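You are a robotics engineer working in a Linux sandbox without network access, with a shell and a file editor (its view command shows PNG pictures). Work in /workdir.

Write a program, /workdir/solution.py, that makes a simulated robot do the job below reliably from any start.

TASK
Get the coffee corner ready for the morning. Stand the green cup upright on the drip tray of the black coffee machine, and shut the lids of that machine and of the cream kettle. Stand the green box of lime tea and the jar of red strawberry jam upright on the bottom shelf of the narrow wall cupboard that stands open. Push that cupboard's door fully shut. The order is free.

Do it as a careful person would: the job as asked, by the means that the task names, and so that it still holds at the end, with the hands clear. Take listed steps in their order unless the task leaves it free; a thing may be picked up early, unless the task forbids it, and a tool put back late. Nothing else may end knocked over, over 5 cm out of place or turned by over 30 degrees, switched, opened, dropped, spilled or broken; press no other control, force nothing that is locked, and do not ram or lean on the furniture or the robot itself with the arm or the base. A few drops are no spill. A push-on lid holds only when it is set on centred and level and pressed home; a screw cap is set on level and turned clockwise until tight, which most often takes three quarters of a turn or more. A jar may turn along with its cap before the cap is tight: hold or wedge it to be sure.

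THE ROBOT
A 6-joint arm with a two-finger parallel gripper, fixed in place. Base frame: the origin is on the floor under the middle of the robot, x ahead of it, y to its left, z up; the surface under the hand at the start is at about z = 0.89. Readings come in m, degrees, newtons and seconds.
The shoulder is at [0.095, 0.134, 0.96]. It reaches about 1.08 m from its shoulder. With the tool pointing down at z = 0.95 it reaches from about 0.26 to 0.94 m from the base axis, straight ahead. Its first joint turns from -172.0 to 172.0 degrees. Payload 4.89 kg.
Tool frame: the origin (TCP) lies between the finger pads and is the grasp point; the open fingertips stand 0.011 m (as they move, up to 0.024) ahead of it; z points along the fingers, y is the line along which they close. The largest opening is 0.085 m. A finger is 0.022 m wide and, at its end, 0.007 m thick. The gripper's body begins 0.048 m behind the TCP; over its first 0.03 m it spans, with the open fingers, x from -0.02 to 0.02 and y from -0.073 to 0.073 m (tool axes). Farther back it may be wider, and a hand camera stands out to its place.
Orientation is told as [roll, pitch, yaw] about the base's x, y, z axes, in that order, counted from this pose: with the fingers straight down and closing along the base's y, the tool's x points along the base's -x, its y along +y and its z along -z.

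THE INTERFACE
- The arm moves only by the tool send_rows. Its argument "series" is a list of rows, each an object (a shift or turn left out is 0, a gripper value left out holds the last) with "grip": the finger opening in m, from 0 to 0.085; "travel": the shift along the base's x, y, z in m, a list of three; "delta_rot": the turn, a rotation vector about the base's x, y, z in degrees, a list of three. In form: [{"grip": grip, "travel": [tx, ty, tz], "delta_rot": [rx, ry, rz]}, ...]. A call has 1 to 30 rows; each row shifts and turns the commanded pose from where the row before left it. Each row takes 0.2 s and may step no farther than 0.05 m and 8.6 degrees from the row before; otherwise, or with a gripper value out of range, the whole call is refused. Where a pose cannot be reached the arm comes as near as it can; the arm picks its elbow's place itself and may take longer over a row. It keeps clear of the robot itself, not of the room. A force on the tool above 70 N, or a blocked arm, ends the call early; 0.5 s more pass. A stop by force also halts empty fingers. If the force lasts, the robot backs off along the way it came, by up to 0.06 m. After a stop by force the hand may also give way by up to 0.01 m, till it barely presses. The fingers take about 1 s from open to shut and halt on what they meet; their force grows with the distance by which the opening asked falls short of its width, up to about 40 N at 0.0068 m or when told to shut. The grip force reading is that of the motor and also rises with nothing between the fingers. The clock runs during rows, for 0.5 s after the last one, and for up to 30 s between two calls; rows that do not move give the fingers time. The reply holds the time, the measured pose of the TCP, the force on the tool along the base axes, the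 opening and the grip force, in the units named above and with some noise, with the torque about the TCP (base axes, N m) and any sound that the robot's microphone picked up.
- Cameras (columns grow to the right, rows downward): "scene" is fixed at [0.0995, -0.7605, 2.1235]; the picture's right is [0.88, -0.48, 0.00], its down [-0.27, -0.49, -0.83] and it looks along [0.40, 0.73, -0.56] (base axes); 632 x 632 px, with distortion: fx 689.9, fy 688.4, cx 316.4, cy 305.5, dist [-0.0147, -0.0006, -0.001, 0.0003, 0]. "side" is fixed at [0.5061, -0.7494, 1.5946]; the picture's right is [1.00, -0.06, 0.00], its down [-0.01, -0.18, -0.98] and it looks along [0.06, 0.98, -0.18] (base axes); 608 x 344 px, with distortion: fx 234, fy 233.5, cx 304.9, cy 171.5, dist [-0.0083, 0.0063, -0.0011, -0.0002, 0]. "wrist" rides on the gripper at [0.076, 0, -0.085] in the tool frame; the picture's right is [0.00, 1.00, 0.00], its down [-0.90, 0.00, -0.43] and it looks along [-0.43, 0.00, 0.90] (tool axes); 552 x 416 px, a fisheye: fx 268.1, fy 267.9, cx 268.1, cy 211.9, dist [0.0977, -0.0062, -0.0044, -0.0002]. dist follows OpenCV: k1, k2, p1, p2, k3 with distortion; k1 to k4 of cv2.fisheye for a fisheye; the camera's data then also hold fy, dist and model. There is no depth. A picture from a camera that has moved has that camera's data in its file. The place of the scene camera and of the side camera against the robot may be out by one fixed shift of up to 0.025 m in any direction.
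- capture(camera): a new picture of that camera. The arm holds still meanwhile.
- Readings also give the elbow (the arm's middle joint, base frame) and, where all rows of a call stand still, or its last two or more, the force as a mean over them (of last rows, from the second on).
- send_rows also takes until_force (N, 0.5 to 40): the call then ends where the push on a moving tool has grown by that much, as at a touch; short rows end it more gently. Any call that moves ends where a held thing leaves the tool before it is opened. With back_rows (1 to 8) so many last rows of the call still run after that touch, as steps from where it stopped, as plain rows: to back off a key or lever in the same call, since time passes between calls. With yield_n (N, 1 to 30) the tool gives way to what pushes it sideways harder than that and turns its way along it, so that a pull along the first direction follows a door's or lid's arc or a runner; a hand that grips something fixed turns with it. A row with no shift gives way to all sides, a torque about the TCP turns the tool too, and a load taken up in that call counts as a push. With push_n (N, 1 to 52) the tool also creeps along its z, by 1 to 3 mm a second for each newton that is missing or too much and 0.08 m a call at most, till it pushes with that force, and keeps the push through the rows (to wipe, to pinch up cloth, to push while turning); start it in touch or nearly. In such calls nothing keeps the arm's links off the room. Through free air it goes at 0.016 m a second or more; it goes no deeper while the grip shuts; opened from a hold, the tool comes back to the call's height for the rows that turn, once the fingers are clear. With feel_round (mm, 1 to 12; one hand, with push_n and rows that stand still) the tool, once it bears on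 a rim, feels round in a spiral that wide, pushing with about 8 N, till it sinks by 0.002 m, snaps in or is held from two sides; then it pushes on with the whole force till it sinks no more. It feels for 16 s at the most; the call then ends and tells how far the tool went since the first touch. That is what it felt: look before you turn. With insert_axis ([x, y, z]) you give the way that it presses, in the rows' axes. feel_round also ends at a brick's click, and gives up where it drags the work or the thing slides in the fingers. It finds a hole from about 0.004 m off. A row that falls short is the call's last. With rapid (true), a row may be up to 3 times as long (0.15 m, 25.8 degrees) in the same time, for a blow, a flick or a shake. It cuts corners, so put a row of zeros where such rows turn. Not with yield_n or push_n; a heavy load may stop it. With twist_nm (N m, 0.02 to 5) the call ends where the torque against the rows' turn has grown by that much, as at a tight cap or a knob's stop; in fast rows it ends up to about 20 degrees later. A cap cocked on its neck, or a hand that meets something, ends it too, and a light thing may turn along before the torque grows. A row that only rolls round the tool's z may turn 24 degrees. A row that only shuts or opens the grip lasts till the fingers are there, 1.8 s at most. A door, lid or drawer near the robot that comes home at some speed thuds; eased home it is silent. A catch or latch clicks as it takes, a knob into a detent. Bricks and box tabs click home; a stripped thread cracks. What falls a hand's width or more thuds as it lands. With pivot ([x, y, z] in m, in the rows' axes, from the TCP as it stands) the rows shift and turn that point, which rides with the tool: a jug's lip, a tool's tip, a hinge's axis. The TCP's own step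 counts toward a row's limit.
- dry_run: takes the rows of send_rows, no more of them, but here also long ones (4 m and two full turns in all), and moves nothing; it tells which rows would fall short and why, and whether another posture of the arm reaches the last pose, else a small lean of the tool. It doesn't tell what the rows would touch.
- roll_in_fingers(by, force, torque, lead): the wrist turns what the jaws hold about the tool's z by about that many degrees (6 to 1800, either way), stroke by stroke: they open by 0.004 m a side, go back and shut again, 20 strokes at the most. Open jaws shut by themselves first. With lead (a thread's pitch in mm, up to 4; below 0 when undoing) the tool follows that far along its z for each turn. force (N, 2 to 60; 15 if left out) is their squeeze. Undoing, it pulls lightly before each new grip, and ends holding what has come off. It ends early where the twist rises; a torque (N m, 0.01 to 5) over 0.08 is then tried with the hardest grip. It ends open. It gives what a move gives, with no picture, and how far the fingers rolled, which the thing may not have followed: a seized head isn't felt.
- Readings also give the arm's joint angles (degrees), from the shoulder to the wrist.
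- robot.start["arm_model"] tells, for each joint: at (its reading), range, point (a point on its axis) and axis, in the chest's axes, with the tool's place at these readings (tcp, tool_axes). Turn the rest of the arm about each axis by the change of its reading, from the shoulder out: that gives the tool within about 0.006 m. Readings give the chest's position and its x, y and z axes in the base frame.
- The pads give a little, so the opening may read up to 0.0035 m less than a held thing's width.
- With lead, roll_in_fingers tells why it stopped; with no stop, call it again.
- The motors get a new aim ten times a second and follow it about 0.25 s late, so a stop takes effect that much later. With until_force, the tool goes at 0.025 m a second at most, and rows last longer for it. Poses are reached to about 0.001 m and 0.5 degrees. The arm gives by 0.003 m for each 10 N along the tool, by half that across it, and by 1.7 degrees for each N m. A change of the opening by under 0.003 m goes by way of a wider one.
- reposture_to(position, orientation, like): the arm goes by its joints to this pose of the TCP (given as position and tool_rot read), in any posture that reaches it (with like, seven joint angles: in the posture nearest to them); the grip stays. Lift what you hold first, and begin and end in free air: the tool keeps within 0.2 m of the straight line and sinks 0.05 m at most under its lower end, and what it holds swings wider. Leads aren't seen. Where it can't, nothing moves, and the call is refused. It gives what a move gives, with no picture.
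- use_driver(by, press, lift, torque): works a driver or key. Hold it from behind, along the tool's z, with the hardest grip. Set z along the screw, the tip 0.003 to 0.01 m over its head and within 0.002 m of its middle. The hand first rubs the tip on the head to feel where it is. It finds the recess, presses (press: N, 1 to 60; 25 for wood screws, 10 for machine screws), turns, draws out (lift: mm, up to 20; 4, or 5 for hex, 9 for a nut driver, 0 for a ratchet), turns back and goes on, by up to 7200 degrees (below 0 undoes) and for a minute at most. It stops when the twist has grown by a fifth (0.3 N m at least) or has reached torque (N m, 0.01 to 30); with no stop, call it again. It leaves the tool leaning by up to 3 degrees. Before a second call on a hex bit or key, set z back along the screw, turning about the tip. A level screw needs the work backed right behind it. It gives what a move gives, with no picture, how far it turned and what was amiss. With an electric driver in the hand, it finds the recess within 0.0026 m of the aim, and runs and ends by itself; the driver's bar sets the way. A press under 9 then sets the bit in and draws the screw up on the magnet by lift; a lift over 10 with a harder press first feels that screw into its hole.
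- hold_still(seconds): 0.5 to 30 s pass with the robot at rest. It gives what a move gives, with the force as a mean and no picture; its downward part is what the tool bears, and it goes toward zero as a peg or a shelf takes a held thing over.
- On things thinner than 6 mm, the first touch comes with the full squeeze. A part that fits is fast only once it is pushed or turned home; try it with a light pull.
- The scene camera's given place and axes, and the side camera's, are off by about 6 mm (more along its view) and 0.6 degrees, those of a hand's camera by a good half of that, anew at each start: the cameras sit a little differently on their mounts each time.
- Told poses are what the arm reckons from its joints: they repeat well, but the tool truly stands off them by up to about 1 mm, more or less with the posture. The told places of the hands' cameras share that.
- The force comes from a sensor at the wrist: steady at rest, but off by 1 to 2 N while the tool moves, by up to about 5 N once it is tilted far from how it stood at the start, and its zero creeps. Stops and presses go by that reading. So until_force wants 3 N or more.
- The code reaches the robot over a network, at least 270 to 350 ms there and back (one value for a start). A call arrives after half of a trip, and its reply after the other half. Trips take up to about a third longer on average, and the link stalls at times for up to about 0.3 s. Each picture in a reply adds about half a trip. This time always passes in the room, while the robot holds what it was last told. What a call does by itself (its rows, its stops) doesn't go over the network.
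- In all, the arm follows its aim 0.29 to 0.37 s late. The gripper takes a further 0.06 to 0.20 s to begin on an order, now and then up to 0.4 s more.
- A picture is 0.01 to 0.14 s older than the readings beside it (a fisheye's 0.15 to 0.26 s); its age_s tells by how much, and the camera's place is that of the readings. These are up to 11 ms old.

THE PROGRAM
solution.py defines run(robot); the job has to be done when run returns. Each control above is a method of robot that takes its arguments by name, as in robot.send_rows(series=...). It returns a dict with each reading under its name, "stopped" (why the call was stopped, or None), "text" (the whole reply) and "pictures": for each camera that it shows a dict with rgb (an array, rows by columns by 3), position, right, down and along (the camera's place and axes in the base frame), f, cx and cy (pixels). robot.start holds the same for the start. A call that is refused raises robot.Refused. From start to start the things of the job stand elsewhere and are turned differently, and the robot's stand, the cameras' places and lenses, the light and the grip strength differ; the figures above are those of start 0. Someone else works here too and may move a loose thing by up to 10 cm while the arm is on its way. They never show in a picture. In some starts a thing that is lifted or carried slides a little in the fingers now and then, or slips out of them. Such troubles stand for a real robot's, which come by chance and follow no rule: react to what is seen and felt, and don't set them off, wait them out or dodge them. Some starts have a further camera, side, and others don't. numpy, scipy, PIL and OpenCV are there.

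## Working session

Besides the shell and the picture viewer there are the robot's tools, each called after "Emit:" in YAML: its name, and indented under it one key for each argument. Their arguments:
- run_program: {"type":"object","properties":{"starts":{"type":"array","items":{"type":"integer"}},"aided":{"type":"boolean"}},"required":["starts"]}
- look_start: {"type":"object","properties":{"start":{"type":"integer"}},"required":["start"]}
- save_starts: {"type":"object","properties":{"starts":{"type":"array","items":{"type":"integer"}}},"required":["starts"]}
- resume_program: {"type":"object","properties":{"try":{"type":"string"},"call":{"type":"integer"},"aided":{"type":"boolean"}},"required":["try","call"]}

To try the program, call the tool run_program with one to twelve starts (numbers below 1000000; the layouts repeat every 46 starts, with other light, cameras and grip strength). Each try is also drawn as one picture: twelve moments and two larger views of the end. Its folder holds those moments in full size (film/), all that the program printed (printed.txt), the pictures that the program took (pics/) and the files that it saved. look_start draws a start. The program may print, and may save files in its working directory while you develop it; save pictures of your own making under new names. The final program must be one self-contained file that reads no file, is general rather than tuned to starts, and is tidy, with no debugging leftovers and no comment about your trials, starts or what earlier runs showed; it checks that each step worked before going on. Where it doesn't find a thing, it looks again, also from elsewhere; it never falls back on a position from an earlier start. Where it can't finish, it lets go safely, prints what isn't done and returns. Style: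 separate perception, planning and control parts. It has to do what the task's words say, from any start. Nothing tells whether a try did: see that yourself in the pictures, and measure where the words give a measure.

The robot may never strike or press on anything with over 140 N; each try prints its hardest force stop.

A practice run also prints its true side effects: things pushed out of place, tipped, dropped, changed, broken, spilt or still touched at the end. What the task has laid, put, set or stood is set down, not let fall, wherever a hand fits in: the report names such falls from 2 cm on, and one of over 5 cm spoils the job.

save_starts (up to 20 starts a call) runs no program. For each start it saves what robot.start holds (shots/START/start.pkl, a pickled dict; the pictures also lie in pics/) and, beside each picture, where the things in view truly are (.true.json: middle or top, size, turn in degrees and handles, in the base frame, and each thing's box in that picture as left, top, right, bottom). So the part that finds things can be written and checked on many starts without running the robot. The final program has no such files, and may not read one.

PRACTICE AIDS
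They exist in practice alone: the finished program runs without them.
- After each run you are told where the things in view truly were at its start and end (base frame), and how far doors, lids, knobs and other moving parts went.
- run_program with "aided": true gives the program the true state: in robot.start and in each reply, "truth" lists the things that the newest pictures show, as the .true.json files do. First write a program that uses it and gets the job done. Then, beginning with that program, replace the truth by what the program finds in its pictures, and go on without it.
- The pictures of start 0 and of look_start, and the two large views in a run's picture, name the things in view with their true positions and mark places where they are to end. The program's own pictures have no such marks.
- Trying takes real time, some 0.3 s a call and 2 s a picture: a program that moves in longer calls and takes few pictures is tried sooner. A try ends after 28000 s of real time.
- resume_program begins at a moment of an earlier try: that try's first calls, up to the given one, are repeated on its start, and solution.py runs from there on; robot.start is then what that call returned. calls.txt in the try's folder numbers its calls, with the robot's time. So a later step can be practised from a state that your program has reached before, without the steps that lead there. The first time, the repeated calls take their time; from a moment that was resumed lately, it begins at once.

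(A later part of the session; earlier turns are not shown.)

```bash
cd /workdir; cat src/f_job.py
```

```text
# ======================================================================================
# The job
# ======================================================================================

APPROACH = ((0.13, 0.07), (0.10, 0.03), (STAND_OFF, 0), (0.04, 0))     # back and up from a grasp, for each look
MOST_MOVES, MOST_STROKES, SHUT_ANGLE = 9, 5, 4


@contextmanager
def attempt(what):
    """Reports a failed step and lets the job go on."""
    try:
        yield
    except Failed as failure:
        print(f"Could not {what}: {failure}.")


class Job:
    """Looks, plans and moves in turn, and checks what each step has brought about."""

    def __init__(self, robot):
        self.arm = Arm(robot)
        self.eyes = Eyes(robot, self.arm)
        self.scene = None
        self.lost = set(KINDS)          # things whose place is not known for sure
        self.pressed = set()            # flaps that were felt to be against their stop
        self.held = self.hold = None    # the thing in the hand, and its frame in the tool frame
        self.moves = dict.fromkeys(KINDS, 0)

    def do(self):
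        self.survey()
        for _ in range(3):
            self.shut(BREWER_LID, AT_APPLIANCES)
            self.shut(KETTLE_LID, AT_APPLIANCES)
            self.bring_things_home()
            self.inspect(AT_APPLIANCES, BREWER_LID, KETTLE_LID)
            self.inspect(AT_SHELF)
            if not self.undone(flaps=(BREWER_LID, KETTLE_LID)):
                break
        self.shut(DOOR, AT_DOOR)

    def is_placed(self, kind):
        return kind not in self.lost and kind is not self.held and is_home(self.scene, kind)

    def is_shut(self, flap):
        return flap in self.pressed and self.scene.angles[flap] <= SHUT_ANGLE

    def undone(self, flaps=FLAPS):
        return ([f"the {kind.name} is not in its place" for kind in KINDS if not self.is_placed(kind)]
                + [f"the {flap.name} is not shut" for flap in flaps if not self.is_shut(flap)])

    # ---- Getting about ---------------------------------------------------------------

    def space(self):
        load = self.hold(self.held.hull) if self.held else np.zeros((0, 3))
        return Space(self.scene.solids(without=self.held), self.arm.opening, load)

    def go(self, pose):
        self.arm.travel(self.space().route(self.arm.pose, pose), LOADED_STEP if self.held else FREE_STEP)

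    def retreat(self):
        with attempt("back off"):
            self.arm.glide([plan_retreat(self.space(), self.arm.pose)], until_force=15)

    # ---- Looking ---------------------------------------------------------------------

    def view_from(self, look):
        self.arm.travel(plan_look(self.space(), self.scene.kitchen, look, self.arm.pose), FREE_STEP)
        return self.eyes.hand_view()

    def get_bearings(self):
        for _ in range(3):
            with attempt("get the bearings"):
                view = self.eyes.hand_view()
                return find_kitchen([view], find_kitchen_roughly([view] + self.eyes.room_views()))
            self.arm.glide([self.arm.pose + (-0.02, 0, 0.02, 15, 0)])
        raise Failed("the kitchen was not found")

    def survey(self):
        """Finds the fixtures, with further looks while one is missing, and then the loose things."""
        self.scene, views = Scene(self.get_bearings()), []
        for look in SURVEY + SEARCH:
            with attempt("survey the fixtures"):
                views.append(self.view_from(look))
                if len(views) >= len(SURVEY):
                    self.scene, self.eyes.skew = find_fixtures(self.scene.kitchen, views)
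                    break
        else:
            raise Failed("the fixtures were not all found")
        for view in views[:2]:
            self.notice(view.corrected(self.eyes.skew))

    def notice(self, view, expected=None):
        """Takes in the places of the things that are lost or ought to show. Those that don't show are lost."""
        for kind in [kind for kind in KINDS if kind is not self.held]:
            if kind in self.lost or kind is expected or share_in_sight(self.scene, kind, view) > 0.85:
                if kind is expected or not (self.is_placed(kind) and still_shows(self.scene, kind, view)):
                    self.note(kind, find_thing(self.scene, kind, view, kind in self.lost))

    def note(self, kind, frame):
        """It takes two views to be sure that a thing has fallen over."""
        if frame is None or frame.tilt > self.scene.things.get(kind, Frame()).tilt + 45:
            self.lost.add(kind)
        else:
            self.lost.discard(kind)
        if frame:
            self.scene.things[kind] = frame

    def inspect(self, look, *flaps):
        with attempt("take a look"):
            view = self.view_from(look)
            self.notice(view)
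            self.scene.angles.update({flap: find_angle(self.scene, flap, [view]) for flap in flaps})

    def search(self, kinds):
        """Looks from one side after another until none of these things is lost."""
        for look in SEARCH:
            if self.lost.intersection(kinds):
                self.inspect(look)

    def has_slid(self, shift, swing):
        """Whether the held thing has moved in the fingers by more than this; if so, its new hold is noted."""
        if not self.is_holding():
            raise Failed(f"the {self.held.name} is not in the fingers")
        hold = find_held(self.held, self.eyes.hand_view(), self.arm.frame, self.hold) or self.hold
        middle = self.held.body.frame.origin
        if norm(hold(middle) - self.hold(middle)) < shift and (self.hold.inverse() @ hold).tilt < swing:
            return False
        self.hold = hold
        return True

    # ---- Moving things ---------------------------------------------------------------

    def bring_things_home(self):
        while kinds := [kind for kind in KINDS if not self.is_placed(kind) and self.moves[kind] < MOST_MOVES]:
            self.inspect(OVERVIEWS[len(self.scene.failed_grasps) % len(OVERVIEWS)])
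            self.search(kinds)
            plan = plan_next_move(self.scene, [kind for kind in kinds if not (kind in self.lost or self.is_placed(kind))])
            for kind in [plan.kind] if plan else kinds:
                self.moves[kind] += 1 if plan else 3
            if plan:
                self.move(plan)

    def is_holding(self):
        return self.held is not None and self.arm.holds(grasp_width(self.held, self.hold))

    def move(self, plan):
        """Carries out a transfer. If the thing can't go to its spot, it goes back on the counter."""
        with attempt(f"pick up the {plan.kind.name}"):
            self.pick_up(plan)
        for spots in [[plan.spot]] * 2 + [counter_spots(self.scene, plan.grasp[:3])] * 3:
            if self.is_holding():
                with attempt(f"set down the {plan.kind.name}"):
                    return self.set_down(spots)
        self.scene.failed_grasps.append(plan.grasp)
        if self.is_holding():
            self.lower_onto(COUNTER_Z)
        elif self.held:
            self.lost.add(self.held)
            self.let_go(COUNTER_Z)
        self.retreat()

    def approach(self, plan):
        """Nears the grasp step by step with an eye on the thing. Returns the plan as corrected."""
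        for back, up in APPROACH:
            pose, before = shifted(plan.grasp, back, up), self.scene.things[plan.kind]
            if back < STAND_OFF:
                self.arm.glide([pose], until_force=6)
            elif up == 0 or self.space().room(pose) > FAIR_ROOM:
                self.go(pose)
            else:
                continue
            self.notice(self.eyes.hand_view(), expected=plan.kind)
            plan = plan.kind not in self.lost and follow(self.scene, plan, before, 0.015 + up)
            if not plan:
                raise Failed("things are not where they were")
        self.arm.glide([plan.grasp], until_force=6)
        return plan

    def pick_up(self, plan):
        kind, grasp = plan.kind, self.approach(plan).grasp
        self.held, self.hold = kind, tool_frame(grasp).inverse() @ self.scene.things[kind]
        if kind is BOX:
            self.arm.grip_gently(grasp_width(kind, self.hold))
        else:
            self.arm.grip(0)
        if not self.is_holding():
            raise Failed("the fingers did not close on it")
        self.arm.glide([shifted(grasp, up=LIFT)])
        if self.has_slid(0.012, 10):
            self.lower_onto(self.scene.things[kind](kind.hull)[:, 2].min())
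            self.arm.glide([shifted(self.arm.pose, back=STAND_OFF)], until_force=8)
            raise Failed("it slid in the fingers")

    def line_up(self, spots):
        """Carries the held thing to just before the roomiest of the spots. Returns that spot."""
        for _ in range(3):
            spot, heading, room = best_set_down(self.scene, self.held, self.hold, spots)
            if room < 0:
                raise Failed("there is no room for the hand")
            self.go(way_in(set_down_pose(self.hold, spot, heading), spot)[0])
            if not self.has_slid(0.007, 5):
                return spot
        raise Failed("it keeps sliding")

    def set_down(self, spots):
        kind, spot = self.held, self.line_up(spots)
        for _ in range(2):
            self.arm.glide(way_in(set_down_pose(self.hold, spot, self.arm.pose[3]), spot)[1:], until_force=8)
            if not self.has_slid(0.007, 5):
                break
        self.lower_onto(spot.point[2])
        self.arm.glide(way_out(self.arm.pose, spot)[1:])
        self.notice(self.eyes.hand_view(), expected=kind)

    def lower_onto(self, level):
        """Lowers the held thing until the surface at this level bears it, and lets go."""
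        for _ in range(5):
            before = self.arm.pose[2]
            gap = (self.arm.frame @ self.hold)(self.held.hull)[:, 2].min() - level
            met = self.arm.feel(-(max(gap, 0) + 0.009) * Z, 3.5)
            if met and not 0.003 < before - self.arm.pose[2] < gap - 0.005:
                return self.let_go(level)
        raise Failed("nothing bears it")

    def let_go(self, level):
        self.scene.things[self.held] = settled(self.held, self.arm.frame @ self.hold, level)
        self.held = self.hold = None
        self.arm.grip(OPEN)

    # ---- Shutting flaps --------------------------------------------------------------

    def shut(self, flap, look):
        for _ in range(MOST_STROKES):
            if not self.is_shut(flap):
                with attempt(f"push the {flap.name}"):
                    self.push(flap)
                self.inspect(look, flap)

    def push(self, flap):
        stroke, way = plan_stroke(self.scene, flap)
        outward = self.scene.flap_frame(flap, stroke.angles[1]).axes[:, 1]
        self.arm.grip(stroke.opening)
        self.go(way[0])
        self.arm.glide(way[1:2], until_force=8)
        self.arm.glide(way[2:], until_force=12)
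        self.scene.angles[flap] = stroke.angles[1]
        if stroke.angles[1] == 0 and self.arm.feel(-0.025 * outward, 10):
            self.pressed.add(flap)
        clear = way[-1] + np.r_[0.012 * outward, 0, 0]
        self.arm.travel([way[-1], clear, shifted(clear, back=0.05)], GENTLE_STEP)
        self.arm.grip(OPEN)


def run(robot):
    job = Job(robot)
    with attempt("go on"):
        job.do()
    undone = job.undone()
    print(f"Not done: {'; '.join(undone)}." if undone else "The coffee corner is ready.")
```

```bash
cd /workdir; cat src/a_head.py src/d_plan.py
```

```text
"""Gets the coffee corner ready: cup on the drip tray, both lids shut, tea and jam
on the cupboard's bottom shelf, cupboard door shut.

Parts, in order: geometry, shapes, perception, planning, control, the job.
Lengths are in metres and angles in degrees, in the base frame unless a frame is named.
"""
import copy
import itertools
from contextlib import contextmanager
from dataclasses import dataclass, field, replace

import cv2
import numpy as np
from scipy.optimize import minimize
from scipy.spatial.transform import Rotation


class Failed(Exception):
    """A step could not be done; the message tells why."""


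# ======================================================================================
# Geometry
# ======================================================================================

X, Y, Z = np.eye(3)


def turn(axis, degrees):
    return Rotation.from_rotvec(np.radians(degrees) * np.asarray(axis, float)).as_matrix()


def wrap(degrees, period=360.0):
    return (degrees + period / 2) % period - period / 2


def norm(v):
    return np.linalg.norm(v, axis=-1)


def unit(v):
    return v / (norm(v)[..., None] + 1e-12)


def dot(a, b):
    return np.sum(a * b, axis=-1)


def bearing(v):
    return np.degrees(np.arctan2(v[..., 1], v[..., 0]))


def grid(*values):
    """All combinations of the given values, one to a row."""
    return np.array(list(itertools.product(*values)), float)


class Frame:
    """A rigid placement. Calling it takes points from this frame to its parent."""

    def __init__(self, origin=(0, 0, 0), axes=np.eye(3)):
        self.origin, self.axes = np.array(origin, float), np.array(axes, float)

    @staticmethod
    def level(x, y, z, yaw):
        return Frame((x, y, z), turn(Z, yaw))

    def __call__(self, points):
        return np.asarray(points, float) @ self.axes.T + self.origin

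    def __matmul__(self, other):
        return Frame(self(other.origin), self.axes @ other.axes)

    def local(self, points):
        return (np.asarray(points, float) - self.origin) @ self.axes

    def inverse(self):
        return Frame(-self.origin @ self.axes, self.axes.T)

    @property
    def yaw(self):
        return bearing(self.axes[:, 0])

    @property
    def tilt(self):
        return np.degrees(np.arccos(np.clip(self.axes[2, 2], -1, 1)))


@dataclass
class Solid:
    """A block whose upright edges are rounded; rounded all the way it is a cylinder."""
    frame: Frame
    half: np.ndarray
    rounding: float = 0.0

    def placed(self, frame):
        return Solid(frame @ self.frame, self.half, self.rounding)

    def distance(self, points):
        q = np.abs(self.frame.local(points)) - self.half
        x, y, z = q[..., 0] + self.rounding, q[..., 1] + self.rounding, q[..., 2]
        return self._corner(self._corner(x, y) - self.rounding, z)

    @staticmethod
    def _corner(a, b):
        return np.where((a > 0) & (b > 0), np.sqrt(a * a + b * b), np.maximum(a, b))


def block(xs, ys, zs, rounding=0.0):
    spans = np.array([xs, ys, zs], float)
    return Solid(Frame(spans.mean(1)), np.ptp(spans, axis=1) / 2, rounding)


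def post(x, y, radius, zs):
    return block((x - radius, x + radius), (y - radius, y + radius), zs, radius)


def placed(solids, frame):
    return [solid.placed(frame) for solid in solids]


def ring(radius, z, count, x=0.0, y=0.0):
    a = np.linspace(0, 2 * np.pi, count, endpoint=False)
    return np.c_[x + radius * np.cos(a), y + radius * np.sin(a), np.full(count, z)]


# A pose of the tool is (x, y, z, heading, pitch): the fingers point along the heading, dip
# below the horizontal by the pitch, and always close along a level line.

def tool_axes(poses):
    heading, pitch = np.radians(poses[..., 3]), np.radians(poses[..., 4])
    ahead = np.stack([np.cos(heading), np.sin(heading), 0 * heading], -1)
    cos, sin = np.cos(pitch)[..., None], np.sin(pitch)[..., None]
    return np.stack([-sin * ahead - cos * Z, np.cross(Z, ahead), cos * ahead - sin * Z], -1)


def tool_frame(pose):
    return Frame(pose[:3], tool_axes(pose))


def pose_with(tool_point, at, heading, pitch):
    """The pose that brings a point given in the tool frame to a place."""
    pose = np.r_[at, heading, pitch].astype(float)
    pose[:3] -= tool_axes(pose) @ tool_point
    return pose


def shifted(pose, back=0.0, up=0.0, away=0.0):
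    """The pose drawn back along the fingers, raised, and drawn away on the level."""
    axes = tool_axes(pose)
    return pose + np.r_[-back * axes[:, 2] + up * Z - away * np.cross(axes[:, 1], Z), 0, 0]


# ======================================================================================
# Planning
# ======================================================================================

SHOULDER = np.array([0.06, 0.0, 0.96])
UPPER_ARM, FOREARM, WRIST_OFFSET, WRIST_LINK, HAND_LENGTH = 0.425, 0.392, 0.134, 0.1, 0.242
JOINT_RANGE = np.array([(-165, 165), (-60, 100), (6, 163), (15, 271), (12, 147), (-172, 172)])
ROOM_PER_DEGREE = np.array([2, 2, 2, 4, 8, 3]) / 1000    # a joint's distance from its limit, as a clearance
STAND = [block((-0.14, 0.17), (-0.23, 0.13), (0, 0.8)), post(0.06, 0, 0.075, (0, 1.03)),
         post(-0.08, -0.2, 0.06, (0, 1.6)), post(-0.05, -0.21, 0.11, (1.5, 1.66))]
LEAST_ROOM, FAIR_ROOM, AMPLE_ROOM = 0.004, 0.011, 0.022
POSE_SCALE = np.array([1, 1, 1, 0.004, 0.004])      # metres that a unit of each pose part counts


def solve_arm(poses):
    """Joint angles for the poses (elbow up), the slack that the joints have left, and
    spheres round the shoulder, the upper arm, the forearm and the wrist as (centres, radius)."""
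    axes = tool_axes(poses)
    fingers = axes[..., 2]
    centre = poses[:, :3] - HAND_LENGTH * fingers - SHOULDER
    spread = norm(centre[:, :2])
    q1 = np.arctan2(centre[:, 1], centre[:, 0]) - np.arcsin(np.minimum(WRIST_OFFSET / spread, 1))
    out = np.c_[np.cos(q1), np.sin(q1), 0 * q1]
    side = np.cross(Z, out)
    q5 = np.arccos(np.clip(dot(fingers, side), -1, 1))
    dip = np.arctan2(-dot(fingers, out), -fingers[:, 2])
    link = out * np.cos(dip)[:, None] - Z * np.sin(dip)[:, None]
    wrist = centre - WRIST_LINK * link - WRIST_OFFSET * side
    q3 = np.arccos(np.clip((dot(wrist, wrist) - UPPER_ARM ** 2 - FOREARM ** 2) / (2 * UPPER_ARM * FOREARM), -1, 1))
    q2 = np.arctan2(dot(wrist, out), wrist[:, 2]) - np.arctan2(FOREARM * np.sin(q3), UPPER_ARM + FOREARM * np.cos(q3))
    q6 = np.arctan2(dot(axes[..., 0], np.cross(link, fingers)), -dot(axes[..., 0], link))
    joints = np.degrees(np.c_[q1, q2, q3, q2 + q3 - dip, q5, q6])
    middle = JOINT_RANGE.mean(1)
    joints = wrap(joints - middle) + middle
    slack = (ROOM_PER_DEGREE * np.minimum(joints - JOINT_RANGE[:, 0], JOINT_RANGE[:, 1] - joints)).min(1)
    slack = np.minimum(slack, spread - WRIST_OFFSET - 0.03)

    def row(a, b, count):
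        return SHOULDER + np.linspace(a, b, count, axis=1)

    elbow = UPPER_ARM * (out * np.sin(q2)[:, None] + Z * np.cos(q2)[:, None])
    knee = wrist + WRIST_OFFSET * side
    root = row(0.138 * side, 0.3 * elbow + 0.138 * side, 4)
    upper = np.hstack([row(0.45 * elbow + 0.138 * side, elbow + 0.138 * side, 4), row(elbow, elbow + 0.07 * side, 2)])
    fore = row(elbow + 0.007 * side, wrist + 0.007 * side, 9)
    joint = np.hstack([row(wrist - 0.01 * side, knee, 4), row(knee - 0.024 * link, knee + 0.05 * link, 2)])
    return joints, slack, [(root, 0.082), (upper, 0.066), (fore, 0.069), (joint, 0.044)]


def between(a, b, step=0.012):
    return np.linspace(a, b, int(norm((b - a) * POSE_SCALE) / step) + 2)


def along(corners, step=0.012):
    return np.vstack([between(a, b, step) for a, b in zip(corners, corners[1:])])


def unwound(pose):
    """The same pose, with the heading counted so that the last joint need not cross its gap."""
    first_joint = solve_arm(pose[None])[0][0, 0]
    return np.r_[pose[:3], first_joint + wrap(pose[3] - first_joint), pose[4]]


class Space:
    """The room as the arm meets it with a certain opening and load (points in the tool frame)."""

    def __init__(self, solids, opening=OPEN, load=np.zeros((0, 3))):
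        self.solids = solids + STAND
        self.hand = np.vstack([hand_spheres(opening), np.c_[load, np.zeros(len(load))]])

    def hand_points(self, poses):
        return poses[:, None, :3] + self.hand[:, :3] @ tool_axes(poses).transpose(0, 2, 1)

    def room(self, poses):
        """For each pose the least clearance, or the joints' slack where that is less."""
        shape, poses = np.shape(poses)[:-1], np.reshape(poses, (-1, 5))
        _, room, links = solve_arm(poses)
        hand = self.hand_points(poses)
        outer = self.hand[:, 2] > -0.13
        for centres, radius in links[:3]:
            gaps = norm(hand[:, outer, None] - centres[:, None]) - self.hand[outer, 3, None] - radius
            room = np.minimum(room, gaps.min((1, 2)))
        points = np.hstack([hand] + [centres for centres, _ in links[1:]])
        radii = np.concatenate([self.hand[:, 3]] + [np.full(c.shape[1], r) for c, r in links[1:]])
        for solid in self.solids:
            live = room > -0.03
            room[live] = np.minimum(room[live], (solid.distance(points[live]) - radii).min(1))
        return room.reshape(shape)

    def route(self, start, goal):
        """Corner poses of a free way, or None. Near its ends it need be no roomier than they are."""
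        ends = np.array([unwound(start), unwound(goal)])
        end_room = self.room(ends) - 0.003

        def free_part(a, b):
            poses = between(a, b)
            jumps = np.abs(np.diff(solve_arm(poses)[0], axis=0)).max(1) > 15
            wanted = (end_room + 0.12 * norm((poses[1:, None] - ends) * POSE_SCALE)).min(1)
            blocked = jumps | (self.room(poses[1:]) < np.minimum(wanted, margin))
            return poses[:np.argmax(np.r_[blocked, True]) + 1], not blocked.any()

        for margin in (AMPLE_ROOM, FAIR_ROOM) if end_room[1] > -0.002 else ():
            way = grow_trees(ends, free_part)
            if way:
                return straighten(way, lambda a, b: free_part(a, b)[1])
        return None


def grow_trees(ends, free_part):
    """Grows a tree of free straight moves from each end until the two meet."""
    if free_part(*ends)[1]:
        return list(ends)
    random = np.random.default_rng(0)
    trees = [[[ends[0]]], [[ends[1]]]]
    for attempt in range(250):
        play = np.array([0.2, 0.2, 0.2, 50, 40]) * min(1, 0.4 + attempt / 50)
        aim = random.uniform(ends.min(0) - play, ends.max(0) + play)
        for tree in trees[::(-1) ** attempt]:
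            way = min(tree, key=lambda way: norm((way[-1] - aim) * POSE_SCALE))
            part, arrived = free_part(way[-1], aim)
            aim = part[-1 if arrived else 2 * (len(part) - 1) // 3]
            tree.append(way if np.array_equal(aim, way[-1]) else way + [aim])
        if arrived:
            return trees[0][-1] + trees[1][-1][-2::-1]
    return None


def straighten(way, free):
    """Drops the corners that aren't needed and draws the others toward the straight line."""
    for share in (1, 1, 0.5, 1, 0.5, 0.25, 0.25, 1):
        for i in range(len(way) - 2, 0, -1):
            line = between(way[i - 1], way[i + 1])
            foot = line[np.argmin(norm((line - way[i]) * POSE_SCALE))]
            corner = way[i] + share * (foot - way[i])
            if free(way[i - 1], corner) and free(corner, way[i + 1]):
                way[i:i + 1] = [] if share == 1 else [corner]
    return way


# ---- Picking and placing -------------------------------------------------------------

STAND_OFF, LIFT, HOVER = 0.075, 0.03, 0.013
SIDE_PITCHES = {BOX: (18, 21, 24, 27, 30), JAR: (21, 23, 25, 27, 30), CUP: (30, 35, 40, 45)}
STEEP_PITCHES = (90, 70, 55)
SYMMETRY = {BOX: 180, JAR: 30, CUP: 360}       # a turn after which the thing stands as before


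@dataclass
class Spot:
    """A place for a thing, the hand's headings to try, and how far before it the thing is lined up."""
    point: np.ndarray
    headings: np.ndarray
    run_in: float
    bonus: float = 0.0
    foot: Frame = Frame()       # the side that the thing is to rest on, in its own frame


@dataclass
class Transfer:
    kind: Kind
    grasp: np.ndarray
    spot: Spot
    room: float


def grasp_width(kind, hold):
    """The width between the jaws of a thing whose frame in the tool frame is `hold`."""
    return 2 * kind.body.rounding if kind.round else 2 * kind.body.half[np.argmax(np.abs(hold.axes[1]))]


def standing_grasp(kind, frame, heading, pitch):
    """Jaws on the flanks, as deep as the palm and the knuckles allow."""
    cos, sin = np.cos(np.radians(pitch)), np.sin(np.radians(pitch))
    if kind.round:
        short, height = 0.004 * (1 + sin), kind.height - (0.029 if kind is JAR else 0.022)
    else:
        short, height = 0.010 + 0.033 * sin, kind.height - 0.024 - 0.016 * cos ** 4
    return shifted(np.r_[frame.origin, heading, pitch], up=height, away=short * cos)


def standing_grasps(kind, frame, pitches):
    headings = np.arange(0, 360, 10) if kind.round else frame.yaw + np.array([0, 180])
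    return [standing_grasp(kind, frame, heading, pitch) for heading, pitch in grid(headings, pitches)]


def lying_grasps(kind, frame, height, turns=(0, 180), pitches=(90, 75)):
    """Jaws on the flanks of a lying thing, this far from its foot."""
    point = frame(height * Z) + (0.007 if kind.round else 0.016) * Z
    return [np.r_[point, heading, pitch] for heading, pitch in grid(bearing(frame.axes[:, 2]) + turns, pitches)]


def raising_grasps(kind, frame):
    """Grasps from which a quarter turn about the jaws' line stands a lying thing up."""
    return lying_grasps(kind, frame, kind.height - 0.028, [0], range(95 + min(SIDE_PITCHES[kind]), 150, 10))


def set_down_pose(hold, spot, heading):
    """The pose that rests the held thing squarely on the spot."""
    foot = hold @ spot.foot
    up = foot.axes[:, 2]
    return pose_with(foot.origin, spot.point, heading, np.degrees(np.arctan2(-up[2], -up[0])))


def settled(kind, frame, level):
    """The frame in which a thing that is let go comes to rest, standing or lying, at this level."""
    up = frame.axes[2]
    rest = Z if frame.tilt < 45 else up * (1, 1, 0)
    axes = frame.axes @ Rotation.align_vectors(up, rest)[0].as_matrix()
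    return Frame((*frame.origin[:2], level - (kind.hull @ axes[2]).min()), axes)


def way_in(final, spot):
    """Line-up pose and hovering pose before a set-down."""
    return [shifted(final, up=HOVER + (0.006 if spot.run_in else 0.025), away=spot.run_in), shifted(final, up=HOVER)]


def way_out(final, spot):
    if spot.run_in:
        return [final, shifted(final, up=0.012, away=0.05), shifted(final, up=0.02, away=spot.run_in)]
    return [final, shifted(final, back=STAND_OFF / 2), shifted(final, back=STAND_OFF)]


def grasp_rooms(scene, kind, grasps):
    """The room to reach each grasp and to lift from it. One like two that failed counts as a last resort."""
    space = Space(scene.solids(without=kind) + placed(kind.handle, scene.things[kind]))
    ways = [[shifted(grasp, back=back) for back in np.linspace(0, STAND_OFF, 4)] + [shifted(grasp, up=LIFT)]
            for grasp in grasps]
    failures = [sum(norm(wrap(grasp - other) * POSE_SCALE * (3, 3, 3, 1, 1)) < 0.1 for other in scene.failed_grasps)
                for grasp in grasps]
    return np.minimum(space.room(np.array(ways)).min(1), np.where(np.array(failures) < 2, np.inf, LEAST_ROOM))


def best_set_down(scene, kind, hold, spots):
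    """The spot and heading that leave the most room."""
    solids = scene.solids(without=kind)
    options = [(spot, heading, set_down_pose(hold, spot, heading)) for spot in spots for heading in spot.headings]
    loaded = Space(solids, grasp_width(kind, hold), hold(np.c_[kind.hull[:, :2], np.maximum(kind.hull[:, 2], HOVER)]))
    rooms = np.minimum(
        loaded.room(np.array([np.linspace(*way_in(final, spot), 4) for spot, _, final in options])).min(1),
        Space(solids).room(np.array([way_out(final, spot) for spot, _, final in options])).min(1))
    best = np.argmax(np.minimum(rooms, AMPLE_ROOM) + 0.01 * rooms + [spot.bonus for spot, _, _ in options])
    return options[best][0], options[best][1], rooms[best]


def grasp_merits(grasps, rooms):
    """Room counts up to a point; beyond it, grasps that point away from the robot are better."""
    grasps = np.array(grasps)
    return np.minimum(rooms, AMPLE_ROOM) - 3e-5 * np.abs(wrap(grasps[:, 3] - bearing(grasps)))


def best_transfer(scene, kind, grasps, spots):
    """The grasp and set-down whose tighter end has the most room, or None."""
    best, best_merit, set_downs = None, -np.inf, {}
    rooms = grasp_rooms(scene, kind, grasps)
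    merits = grasp_merits(grasps, rooms)
    for i in [i for i in np.argsort(-merits) if rooms[i] >= LEAST_ROOM][:30]:
        hold = tool_frame(grasps[i]).inverse() @ scene.things[kind]
        key = i if kind.handle else grasps[i][4]
        if key not in set_downs:
            set_downs[key] = best_set_down(scene, kind, hold, spots)
        spot, _, room = set_downs[key]
        merit = min(room, rooms[i], AMPLE_ROOM) + 0.3 * (merits[i] + min(room, AMPLE_ROOM))
        if room >= LEAST_ROOM and merit > best_merit:
            best, best_merit = Transfer(kind, grasps[i], spot, min(room, rooms[i])), merit
    return best


def is_home(scene, kind):
    """Whether the thing stands upright where the job wants it."""
    frame = scene.things.get(kind)
    if frame is None or frame.tilt > 8:
        return False
    if kind is CUP:
        return norm(scene.brewer.local(frame.origin) - (0, 0, TRAY_Z)) < 0.018
    x, y, z = scene.kitchen.local(frame(kind.hull)).T
    return abs(z.min() - SHELF_Z) < 0.01 and y.min() > 0.03 and -0.39 < x.min() and x.max() < 0


def home_spots(scene, kind):
    if kind is CUP:
        return [Spot(scene.brewer((0, 0, TRAY_Z)), scene.brewer.yaw + np.arange(10, 140, 10), 0.11)]
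    first = not any(is_home(scene, other) for other in (BOX, JAR) if other is not kind)
    xs = (-0.175, -0.16, -0.145) if first else (-0.295, -0.285, -0.27, -0.25, -0.2, -0.15, -0.11)
    depth = 0.055 + kind.body.half[0]
    headings = scene.kitchen.yaw + np.arange(55, 105, 7)
    return [Spot(scene.kitchen((x, depth, SHELF_Z)), headings, 0.145, 0.2 * (x - xs[0]) * first) for x in xs]


def counter_points(scene):
    return scene.kitchen(grid(np.arange(-0.52, -0.05, 0.05), (-0.19, -0.14, -0.09), [COUNTER_Z]))


def counter_spots(scene, near):
    return [Spot(point, np.arange(0, 360, 30), 0, -0.02 * norm(point - near)) for point in counter_points(scene)]


def plan_home(scene, kind):
    frame = scene.things[kind]
    if frame.tilt > 20:
        return None
    return best_transfer(scene, kind, standing_grasps(kind, frame, SIDE_PITCHES[kind]), home_spots(scene, kind))


def shift_transfer(scene, kind, grasps, rooms, spot):
    """The first roomy transfer to the spot, else the roomiest. Its headings are here those of the thing."""
    options = []
    for grasp, room in zip(grasps, rooms):
        hold = tool_frame(grasp).inverse() @ scene.things[kind]
        twist = (tool_frame(set_down_pose(hold, spot, 0)) @ hold @ spot.foot).yaw
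        aimed = replace(spot, headings=spot.headings - twist)
        options.append(Transfer(kind, grasp, aimed, min(room, best_set_down(scene, kind, hold, [aimed])[2])))
        if options[-1].room >= min(room, AMPLE_ROOM):
            break
    return max(options, key=lambda option: option.room)


def plan_shift(scene, kind, grasps, foot, onward_room):
    """A move to another place and turn on the counter, where `onward_room` finds room for the next move."""
    frame, hull = scene.things[kind] @ foot, foot.local(kind.hull)
    period = SYMMETRY[kind] if foot.tilt < 20 else 360
    rooms = grasp_rooms(scene, kind, grasps)
    order = [i for i in np.argsort(-grasp_merits(grasps, rooms)) if rooms[i] >= LEAST_ROOM][:8]
    others = scene.solids(without=kind)[1:]
    targets = [Frame.level(*point, scene.kitchen.yaw + yaw)
               for point in counter_points(scene) for yaw in range(0, period, 30)]
    targets = [t for t in targets if order and min(solid.distance(t(hull)).min() for solid in others) > 0.025]
    targets.sort(key=lambda t: norm(t.origin - frame.origin) + 0.0005 * abs(wrap(t.yaw - frame.yaw, period)))
    best, best_room = None, LEAST_ROOM
    for target in targets[:20] + targets[20::7]:
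        spot = Spot(target.origin, target.yaw + np.arange(0, 360, period), 0, foot=foot)
        move = shift_transfer(scene, kind, np.array(grasps)[order], rooms[order], spot)
        if move.room >= best_room:
            move.room = min(move.room, onward_room(scene.with_thing(kind, target @ foot.inverse()), kind))
        if move.room >= best_room:
            best, best_room = move, move.room + 0.001
            if best.room >= min(FAIR_ROOM + 0.002, rooms[order[0]]):
                break
    return best


def room_to_go_home(scene, kind):
    plan = plan_home(scene, kind)
    return plan.room if plan else 0


def room_to_raise(scene, kind):
    return grasp_rooms(scene, kind, raising_grasps(kind, scene.things[kind])).max()


def plan_detour(scene, kind):
    """A move on the counter that gets a thing ready to be taken home: it is turned, or stood up,
    or first laid so that it can be stood up."""
    frame = scene.things[kind]
    if frame.tilt < 20:
        return plan_shift(scene, kind, standing_grasps(kind, frame, STEEP_PITCHES), Frame(), room_to_go_home)
    x, y, _ = frame(kind.body.frame.origin)
    flank = frame.inverse() @ Frame.level(x, y, frame(kind.hull)[:, 2].min(), bearing(frame.axes[:, 2]))
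    return (plan_shift(scene, kind, raising_grasps(kind, frame), Frame(), room_to_go_home)
            or plan_shift(scene, kind, lying_grasps(kind, frame, kind.height / 2), flank, room_to_raise))


def plan_next_move(scene, kinds):
    """The next transfer for these things: straight home where there is fair room for that."""
    direct = [plan for plan in (plan_home(scene, kind) for kind in kinds) if plan]
    fair = [plan for plan in direct if plan.room >= FAIR_ROOM]
    if fair:
        return fair[0]
    best = max(direct, key=lambda plan: plan.room, default=None)
    for kind in kinds:
        plan = plan_detour(scene, kind)
        if plan and (best is None or plan.room > best.room + 0.003):
            return plan
    return best


def follow(scene, plan, before, most_shift):
    """The plan adjusted to a closer estimate of the thing's frame, or None if it no longer holds."""
    kind, now = plan.kind, scene.things[plan.kind]
    axis = 2 if now.tilt > 20 else 0
    twist = 0 if kind.round and now.tilt < 20 else wrap(bearing(now.axes[:, axis]) - bearing(before.axes[:, axis]))
    if norm(now.origin - before.origin) > most_shift or abs(twist) > 15:
        return None
    grasp = np.r_[now.origin + turn(Z, twist) @ (plan.grasp[:3] - before.origin), plan.grasp[3] + twist, plan.grasp[4]]
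    return best_transfer(scene, kind, [grasp], [plan.spot])


# ---- Looking -------------------------------------------------------------------------

CLEAR_SIGHT = np.array([-0.14, 0, 0.99])        # the hand camera's line of sight past the fingers


@dataclass
class Look:
    """A target in the kitchen frame, and the heading, pitch and distance from which it is best seen."""
    target: tuple
    heading: float
    pitch: float
    distance: float


AT_COUNTER = Look((-0.27, -0.17, 0.9), 90, 58, 0.4)
FROM_ABOVE = Look((-0.27, -0.15, 0.89), 85, 80, 0.39)
FROM_LEFT = Look((-0.3, -0.14, 0.9), 20, 55, 0.38)
FROM_RIGHT = Look((-0.35, -0.14, 0.9), 150, 60, 0.34)
AT_APPLIANCES = Look((-0.2, 0.08, 1.06), 90, 35, 0.42)
ALONG_APPLIANCES = Look((-0.25, 0.08, 1.1), 35, 30, 0.38)
AT_DOOR = Look((-0.2, -0.05, 1.42), 40, -15, 0.34)
AT_SHELF = Look((-0.22, 0.09, 1.53), 80, 20, 0.3)
SURVEY = (AT_COUNTER, FROM_ABOVE, AT_APPLIANCES, ALONG_APPLIANCES, AT_DOOR)
OVERVIEWS = (AT_COUNTER, FROM_ABOVE, FROM_RIGHT)
SEARCH = (FROM_ABOVE, FROM_LEFT, FROM_RIGHT, AT_APPLIANCES, AT_SHELF, AT_COUNTER)


def plan_look(space, kitchen, look, start):
    """A route to a pose with room from which the hand camera sees the target nearly as wished."""
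    changes = grid(range(-70, 71, 10), range(-30, 31, 10), (-0.08, -0.04, 0, 0.04, 0.08))
    changes = changes[np.argsort(norm(changes * (1, 1.3, 300)))]
    poses = np.array([pose_with(HAND_CAMERA + distance * CLEAR_SIGHT, kitchen(look.target), heading, pitch)
                      for heading, pitch, distance in changes + (kitchen.yaw + look.heading, look.pitch, look.distance)])
    routes = (space.route(start, pose) for pose in poses[space.room(poses) >= AMPLE_ROOM][:9:4])
    return next(filter(None, routes), None)


def plan_retreat(space, start):
    """A pose a little up or back from the start, by the roomiest straight way."""
    ways = ((0.1, 0), (0.09, 0.04), (0.06, 0.08), (0.015, 0.1), (0.02, 0.04), (0, 0))
    ends = [shifted(start, up=up, away=away) for up, away in ways]
    rooms = np.minimum(space.room(np.linspace(start, ends, 9)[1:]), FAIR_ROOM)
    return ends[np.argmax(rooms.min(0) + 0.1 * rooms.mean(0))]


# ---- Shutting flaps ------------------------------------------------------------------

@dataclass
class Stroke:
    """How the fingers push a flap: their opening, how far they reach in to it, and for each of two
    angles the fingertips' spot in its frame and the headings and pitches to try."""
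    opening: float
    reach_in: float
    angles: tuple
    spots: tuple
    headings: tuple
    pitches: tuple


STROKES = {
    BREWER_LID: [Stroke(0.0, 0.015, (75, 0), ((0.163, 0.03, 0), (0.125, 0.03, 0)),
                        ((70, 80, 90),) * 2, ((18, 21, 24), (45, 55)))],
    KETTLE_LID: [Stroke(0.05, 0.04, (75, 0), ((0.07, 0.01, 0),) * 2, ((82, 90), (90,)), ((35, 45), (50, 60)))],
    # The fingertips first swing the door round from below its lower edge, then push on its face.
    DOOR: [Stroke(0.0, 0.06, (90, 20), ((0.28, 0, 0.012), (0.22, 0, 0.012)),
                  (range(10, 61, 10), range(50, 101, 10)), ((-65, -60, -55), (-60, -55, -50))),
           Stroke(0.0, 0.05, (31, 0), ((0.24, 0, 0.03),) * 2, ((80, 90, 100), (60, 70, 80, 90)), ((-35, -25),) * 2)],
}
START_GAP, PRESS_GAP = 0.018, 0.008


def plan_stroke(scene, flap):
    """The next stroke, and its poses from a stand-off round the flap's arc to just short of its end."""
    angle = scene.angles[flap]
    stroke = next((stroke for stroke in STROKES[flap] if angle > stroke.angles[1] + 11), STROKES[flap][-1])
    options = grid(stroke.headings[0], stroke.pitches[0], stroke.headings[1], stroke.pitches[1])
    options[:, ::2] += getattr(scene, flap.owner).yaw
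    space = Space(scene.solids(without=flap), stroke.opening)
    tip = (0.011 + finger_advance(stroke.opening)) * Z

    def bearing_on(angle, gap):
        """Poses whose fingers stand off the flap by the gap, and the room that they leave."""
        share = np.interp(angle, stroke.angles[::-1], (0, 1))
        frame = scene.flap_frame(flap, angle)
        spot = frame(np.array([share, 1 - share]) @ stroke.spots)
        poses = np.array([pose_with(tip, spot, *(share * o[:2] + (1 - share) * o[2:])) for o in options])
        for _ in range(8):
            gaps = np.min([s.distance(space.hand_points(poses)) for s in placed(flap.solids, frame)], 0) - space.hand[:, 3]
            poses[:, :3] += np.outer(gap - gaps[:, :8].min(1), frame.axes[:, 1])
        only_fingers_bear = Space(placed(flap.solids, frame), stroke.opening).room(poses) > gap / 2 - 0.003
        return poses, np.where(only_fingers_bear, space.room(poses), 0)

    arc = np.linspace(angle, stroke.angles[1], 2 + int(abs(angle - stroke.angles[1]) / 6))
    steps = [bearing_on(angle, START_GAP)] + [bearing_on(a, 0) for a in arc[1:-1]] + [bearing_on(arc[-1], PRESS_GAP)]
    stand_offs = np.array([shifted(pose, back=stroke.reach_in) for pose in steps[0][0]])
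    steps.insert(0, (stand_offs, space.room(stand_offs)))
    ways, rooms = np.stack([poses for poses, _ in steps], 1), np.min([room for _, room in steps], 0)
    travel = np.array([np.abs(np.diff(solve_arm(way)[0], axis=0)).sum() for way in ways])
    best = np.argmax(np.minimum(rooms, AMPLE_ROOM + 0.008) - 1e-5 * travel)
    if rooms[best] < LEAST_ROOM:
        raise Failed("there is no room for the hand")
    return stroke, ways[best]
```

```bash
cd /workdir; cat src/e_control.py; python3 dev/common.py; time bash dev/par.sh dev/t_job.py 0 34 2>&1 | tail -50
```

```text
# ======================================================================================
# Control
# ======================================================================================

FREE_STEP, LOADED_STEP, GENTLE_STEP, FEELING_STEP = 0.04, 0.026, 0.012, 0.002   # travel per row
ROWS_PER_RUN, SETTLE_ROWS = 23, 2
TOOL_AT_ZERO = np.diag([-1.0, 1.0, -1.0])
CARTON_SQUEEZE, PAD_STIFFNESS = 13.0, 6000.0        # newtons, and newtons per metre
CARTON_BITE = 0.0033                                # by how much the first opening falls short of the width


class Arm:
    """Turns ways of poses into rows and keeps the latest readings."""

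    def __init__(self, robot):
        self.robot, self.reading, self.asked_opening = robot, robot.start, OPEN

    @property
    def frame(self):
        rotation = Rotation.from_euler("xyz", self.reading["tool_rot"], degrees=True)
        return Frame(self.reading["position"], rotation.as_matrix() @ TOOL_AT_ZERO)

    @property
    def pose(self):
        x, y, z = self.frame.axes.T
        return np.r_[self.frame.origin, bearing(y) - 90, np.degrees(np.arctan2(-z[2], -x[2]))]

    @property
    def opening(self):
        return self.reading["opening"]

    def holds(self, width):
        """Whether something about this wide keeps the fingers apart."""
        return self.opening > self.asked_opening + 0.001 and abs(self.opening - width) < 0.012

    def grip(self, opening):
        self.asked_opening = float(np.clip(opening, 0, OPEN))
        for _ in range(2):
            if not self._send([{"grip": self.asked_opening}] * 2):
                break

    def grip_gently(self, width):
        """Closes on a carton, afresh if need be, until the squeeze holds it without crushing it."""
        self.grip(width - CARTON_BITE)
        for _ in range(4):
            missing = CARTON_SQUEEZE - self.reading["grip_force"]
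            if abs(missing) > 3:
                opening = self.asked_opening - np.clip(missing / PAD_STIFFNESS, -0.0003, 0.001)
                self.grip(OPEN)
                self.grip(opening)

    def glide(self, poses, step=GENTLE_STEP, until_force=None):
        """Moves through the poses with a soft start and end."""
        stopped = self._follow(poses, step, until_force)
        if stopped:
            raise Failed(stopped)

    def travel(self, route, step):
        """Moves from corner to corner of a route, halting at each."""
        if route is None:
            raise Failed("no free way for the arm")
        for corner in route[1:]:
            self.glide([corner], step)

    def feel(self, shift, force):
        """Creeps by the shift at most, and tells whether it met something on the way."""
        stopped = self._follow([self.pose + np.r_[shift, 0, 0]], FEELING_STEP, force)
        if stopped and "force" not in stopped:
            raise Failed(stopped)
        return bool(stopped)

    def _follow(self, poses, step, until_force):
        """Returns why the arm stopped early, or None."""
        corners = np.vstack([unwound(self.pose), poses])
        corners[1:, 3] += unwound(corners[1])[3] - corners[1, 3]
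        way = along(corners, 0.003)
        steps = np.abs(np.diff(way, axis=0))
        turn_step = min(7.0, 300 * step)
        rows = np.max([norm(steps[:, :3]) / step, norm(steps[:, 3:]) / turn_step,
                       np.abs(wrap(np.diff(solve_arm(way)[0], axis=0))).max(1) / (1.4 * turn_step)], 0)
        clock = np.r_[0, np.cumsum(rows)]
        marks = np.linspace(0, clock[-1], int(clock[-1] / ROWS_PER_RUN) + 2)
        for begin, end in zip(marks, marks[1:]):
            speeds = np.convolve(np.ones(int(end - begin) + 1), np.ones(4 if step > GENTLE_STEP else 2))
            ticks = begin + (end - begin) * np.cumsum(speeds) / speeds.sum()
            targets = np.array([np.interp(ticks, clock, column) for column in way.T]).T
            stopped = self._run([tool_frame(pose) for pose in targets], until_force)
            if stopped:
                return stopped
        return None

    def _run(self, frames, until_force):
        rows, last = [], self.frame
        for frame in frames + frames[-1:] * SETTLE_ROWS:
            rotation = Rotation.from_matrix(frame.axes @ last.axes.T).as_rotvec(degrees=True)
            rows.append({"travel": (frame.origin - last.origin).tolist(), "delta_rot": rotation.tolist()})
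            last = frame
        stopped = self._send(rows, **({"until_force": until_force} if until_force else {}))
        return stopped or ("the arm fell short" if norm(self.frame.origin - last.origin) > 0.012 else None)

    def _send(self, rows, **options):
        try:
            self.reading = self.robot.send_rows(series=rows, **options)
        except self.robot.Refused as refusal:
            raise Failed(f"a move was refused: {refusal}") from refusal
        return self.reading["stopped"]


0 jar h35 p27 r15 | cup h-55 p30 r15 | box* h37 p90 r17 | box h30 p30 r17 arm23 L13 9s  
2 jar h75 p21 r25 | cup h-65 p35 r19 | box* h-49 p90 r17 | box h120 p30 r17 arm26 L14 6s  
4 jar h45 p30 r25 | cup h155 p35 r18 | box* h-14 p90 r14 | box h150 p30 r14 arm31 L12 7s  
6 box h166 p27 r21 | jar h105 p30 r22 | cup h55 p35 r19 arm39 L11 7s  
8 box h101 p27 r17 | cup* h45 p70 r16 | cup h-165 p35 r16 | jar h25 p30 r10 arm36 L13 30s  
10 jar h85 p23 r22 | box h8 p24 r23 | cup h155 p35 r18 arm28 L11 6s  
12 box h77 p21 r23 | jar h55 p30 r23 | cup* h65 p90 r19 | cup h-45 p35 r19 arm29 L13 11s  
14 box h101 p21 r26 | jar h100 p30 r23 | cup h-180 p35 r18 arm42 L12 8s  
16 jar h45 p30 r24 | cup h-25 p35 r16 | box* h129 p90 r17 | box h120 p30 r17 arm35 L13 9s  
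18 box h73 p21 r23 | jar h105 p25 r22 | cup h-35 p35 r16 arm57 L12 8s  
20 jar h115 p21 r26 | cup h25 p35 r18 | box* h40 p90 r20 | box h30 p30 r20 arm58 L13 7s  
22 box h91 p21 r23 | jar h15 p30 r23 | cup h-45 p35 r16 arm52 L12 10s  
24 jar h95 p21 r26 | box h150 p21 r23 | cup h125 p35 r16 arm39 L12 8s  
26 box h157 p27 r21 | jar h105 p30 r22 | cup h75 p35 r16 arm54 L11 7s  
28 box h83 p18 r24 | jar h95 p21 r22 | cup h125 p35 r18 arm64 L11 7s  
30 jar h105 p21 r25 | cup h125 p35 r18 | box* h-20 p90 r26 | box h0 p24 r26 arm29 L13 7s  
32 box h57 p21 r23 | jar h100 p30 r23 | cup h40 p35 r16 arm56 L12 8s  
1 box h77 p18 r26 | jar h75 p30 r21 | cup h145 p35 r18 arm64 L11 6s  
3 box h16 p24 r20 | jar h50 p30 r22 | cup h-50 p30 r15 arm19 L13 7s  
5 box h57 p21 r23 | jar h20 p30 r23 | cup h70 p35 r15 arm38 L12 8s  
7 jar h-45 p30 r24 | cup h-55 p35 r18 | box h24 p27 r23 arm37 L13 10s  
9 box h135 p18 r25 | jar h115 p25 r21 | cup h75 p35 r16 arm53 L11 8s  
11 box h157 p30 r17 | jar h105 p25 r23 | cup h165 p35 r18 arm62 L11 7s  
13 box h91 p21 r23 | jar h115 p21 r24 | cup h-65 p40 r14 arm62 L12 8s  
15 box h29 p27 r24 | jar h35 p30 r23 | cup h-35 p30 r14 arm24 L13 9s  
17 jar h15 p30 r24 | box h32 p24 r26 | cup h85 p35 r19 arm26 L12 7s  
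19 box h100 p18 r26 | jar h105 p30 r21 | cup h-45 p35 r18 arm62 L13 11s  
21 jar h85 p30 r24 | cup h-155 p40 r12 | box h15 p24 r26 arm26 L11 7s  
23 jar h10 p30 r24 | box h47 p24 r26 | cup h-180 p35 r17 arm27 L13 11s  
25 box h65 p18 r26 | jar h85 p30 r21 | cup h-35 p35 r16 arm61 L12 9s  
27 box h88 p27 r21 | jar h85 p23 r24 | cup h125 p35 r18 arm58 L11 7s  
29 box h158 p27 r17 | cup* h65 p90 r17 | cup h-165 p35 r17 | jar h95 p21 r11 arm17 L13 29s  
31 box h89 p18 r24 | jar h85 p25 r21 | cup h145 p35 r18 arm57 L11 7s  
33 box h135 p21 r23 | jar h45 p30 r23 | cup h145 p35 r18 arm35 L11 7s  
real	2m39.659s
user	5m8.225s
sys	0m2.421s
```

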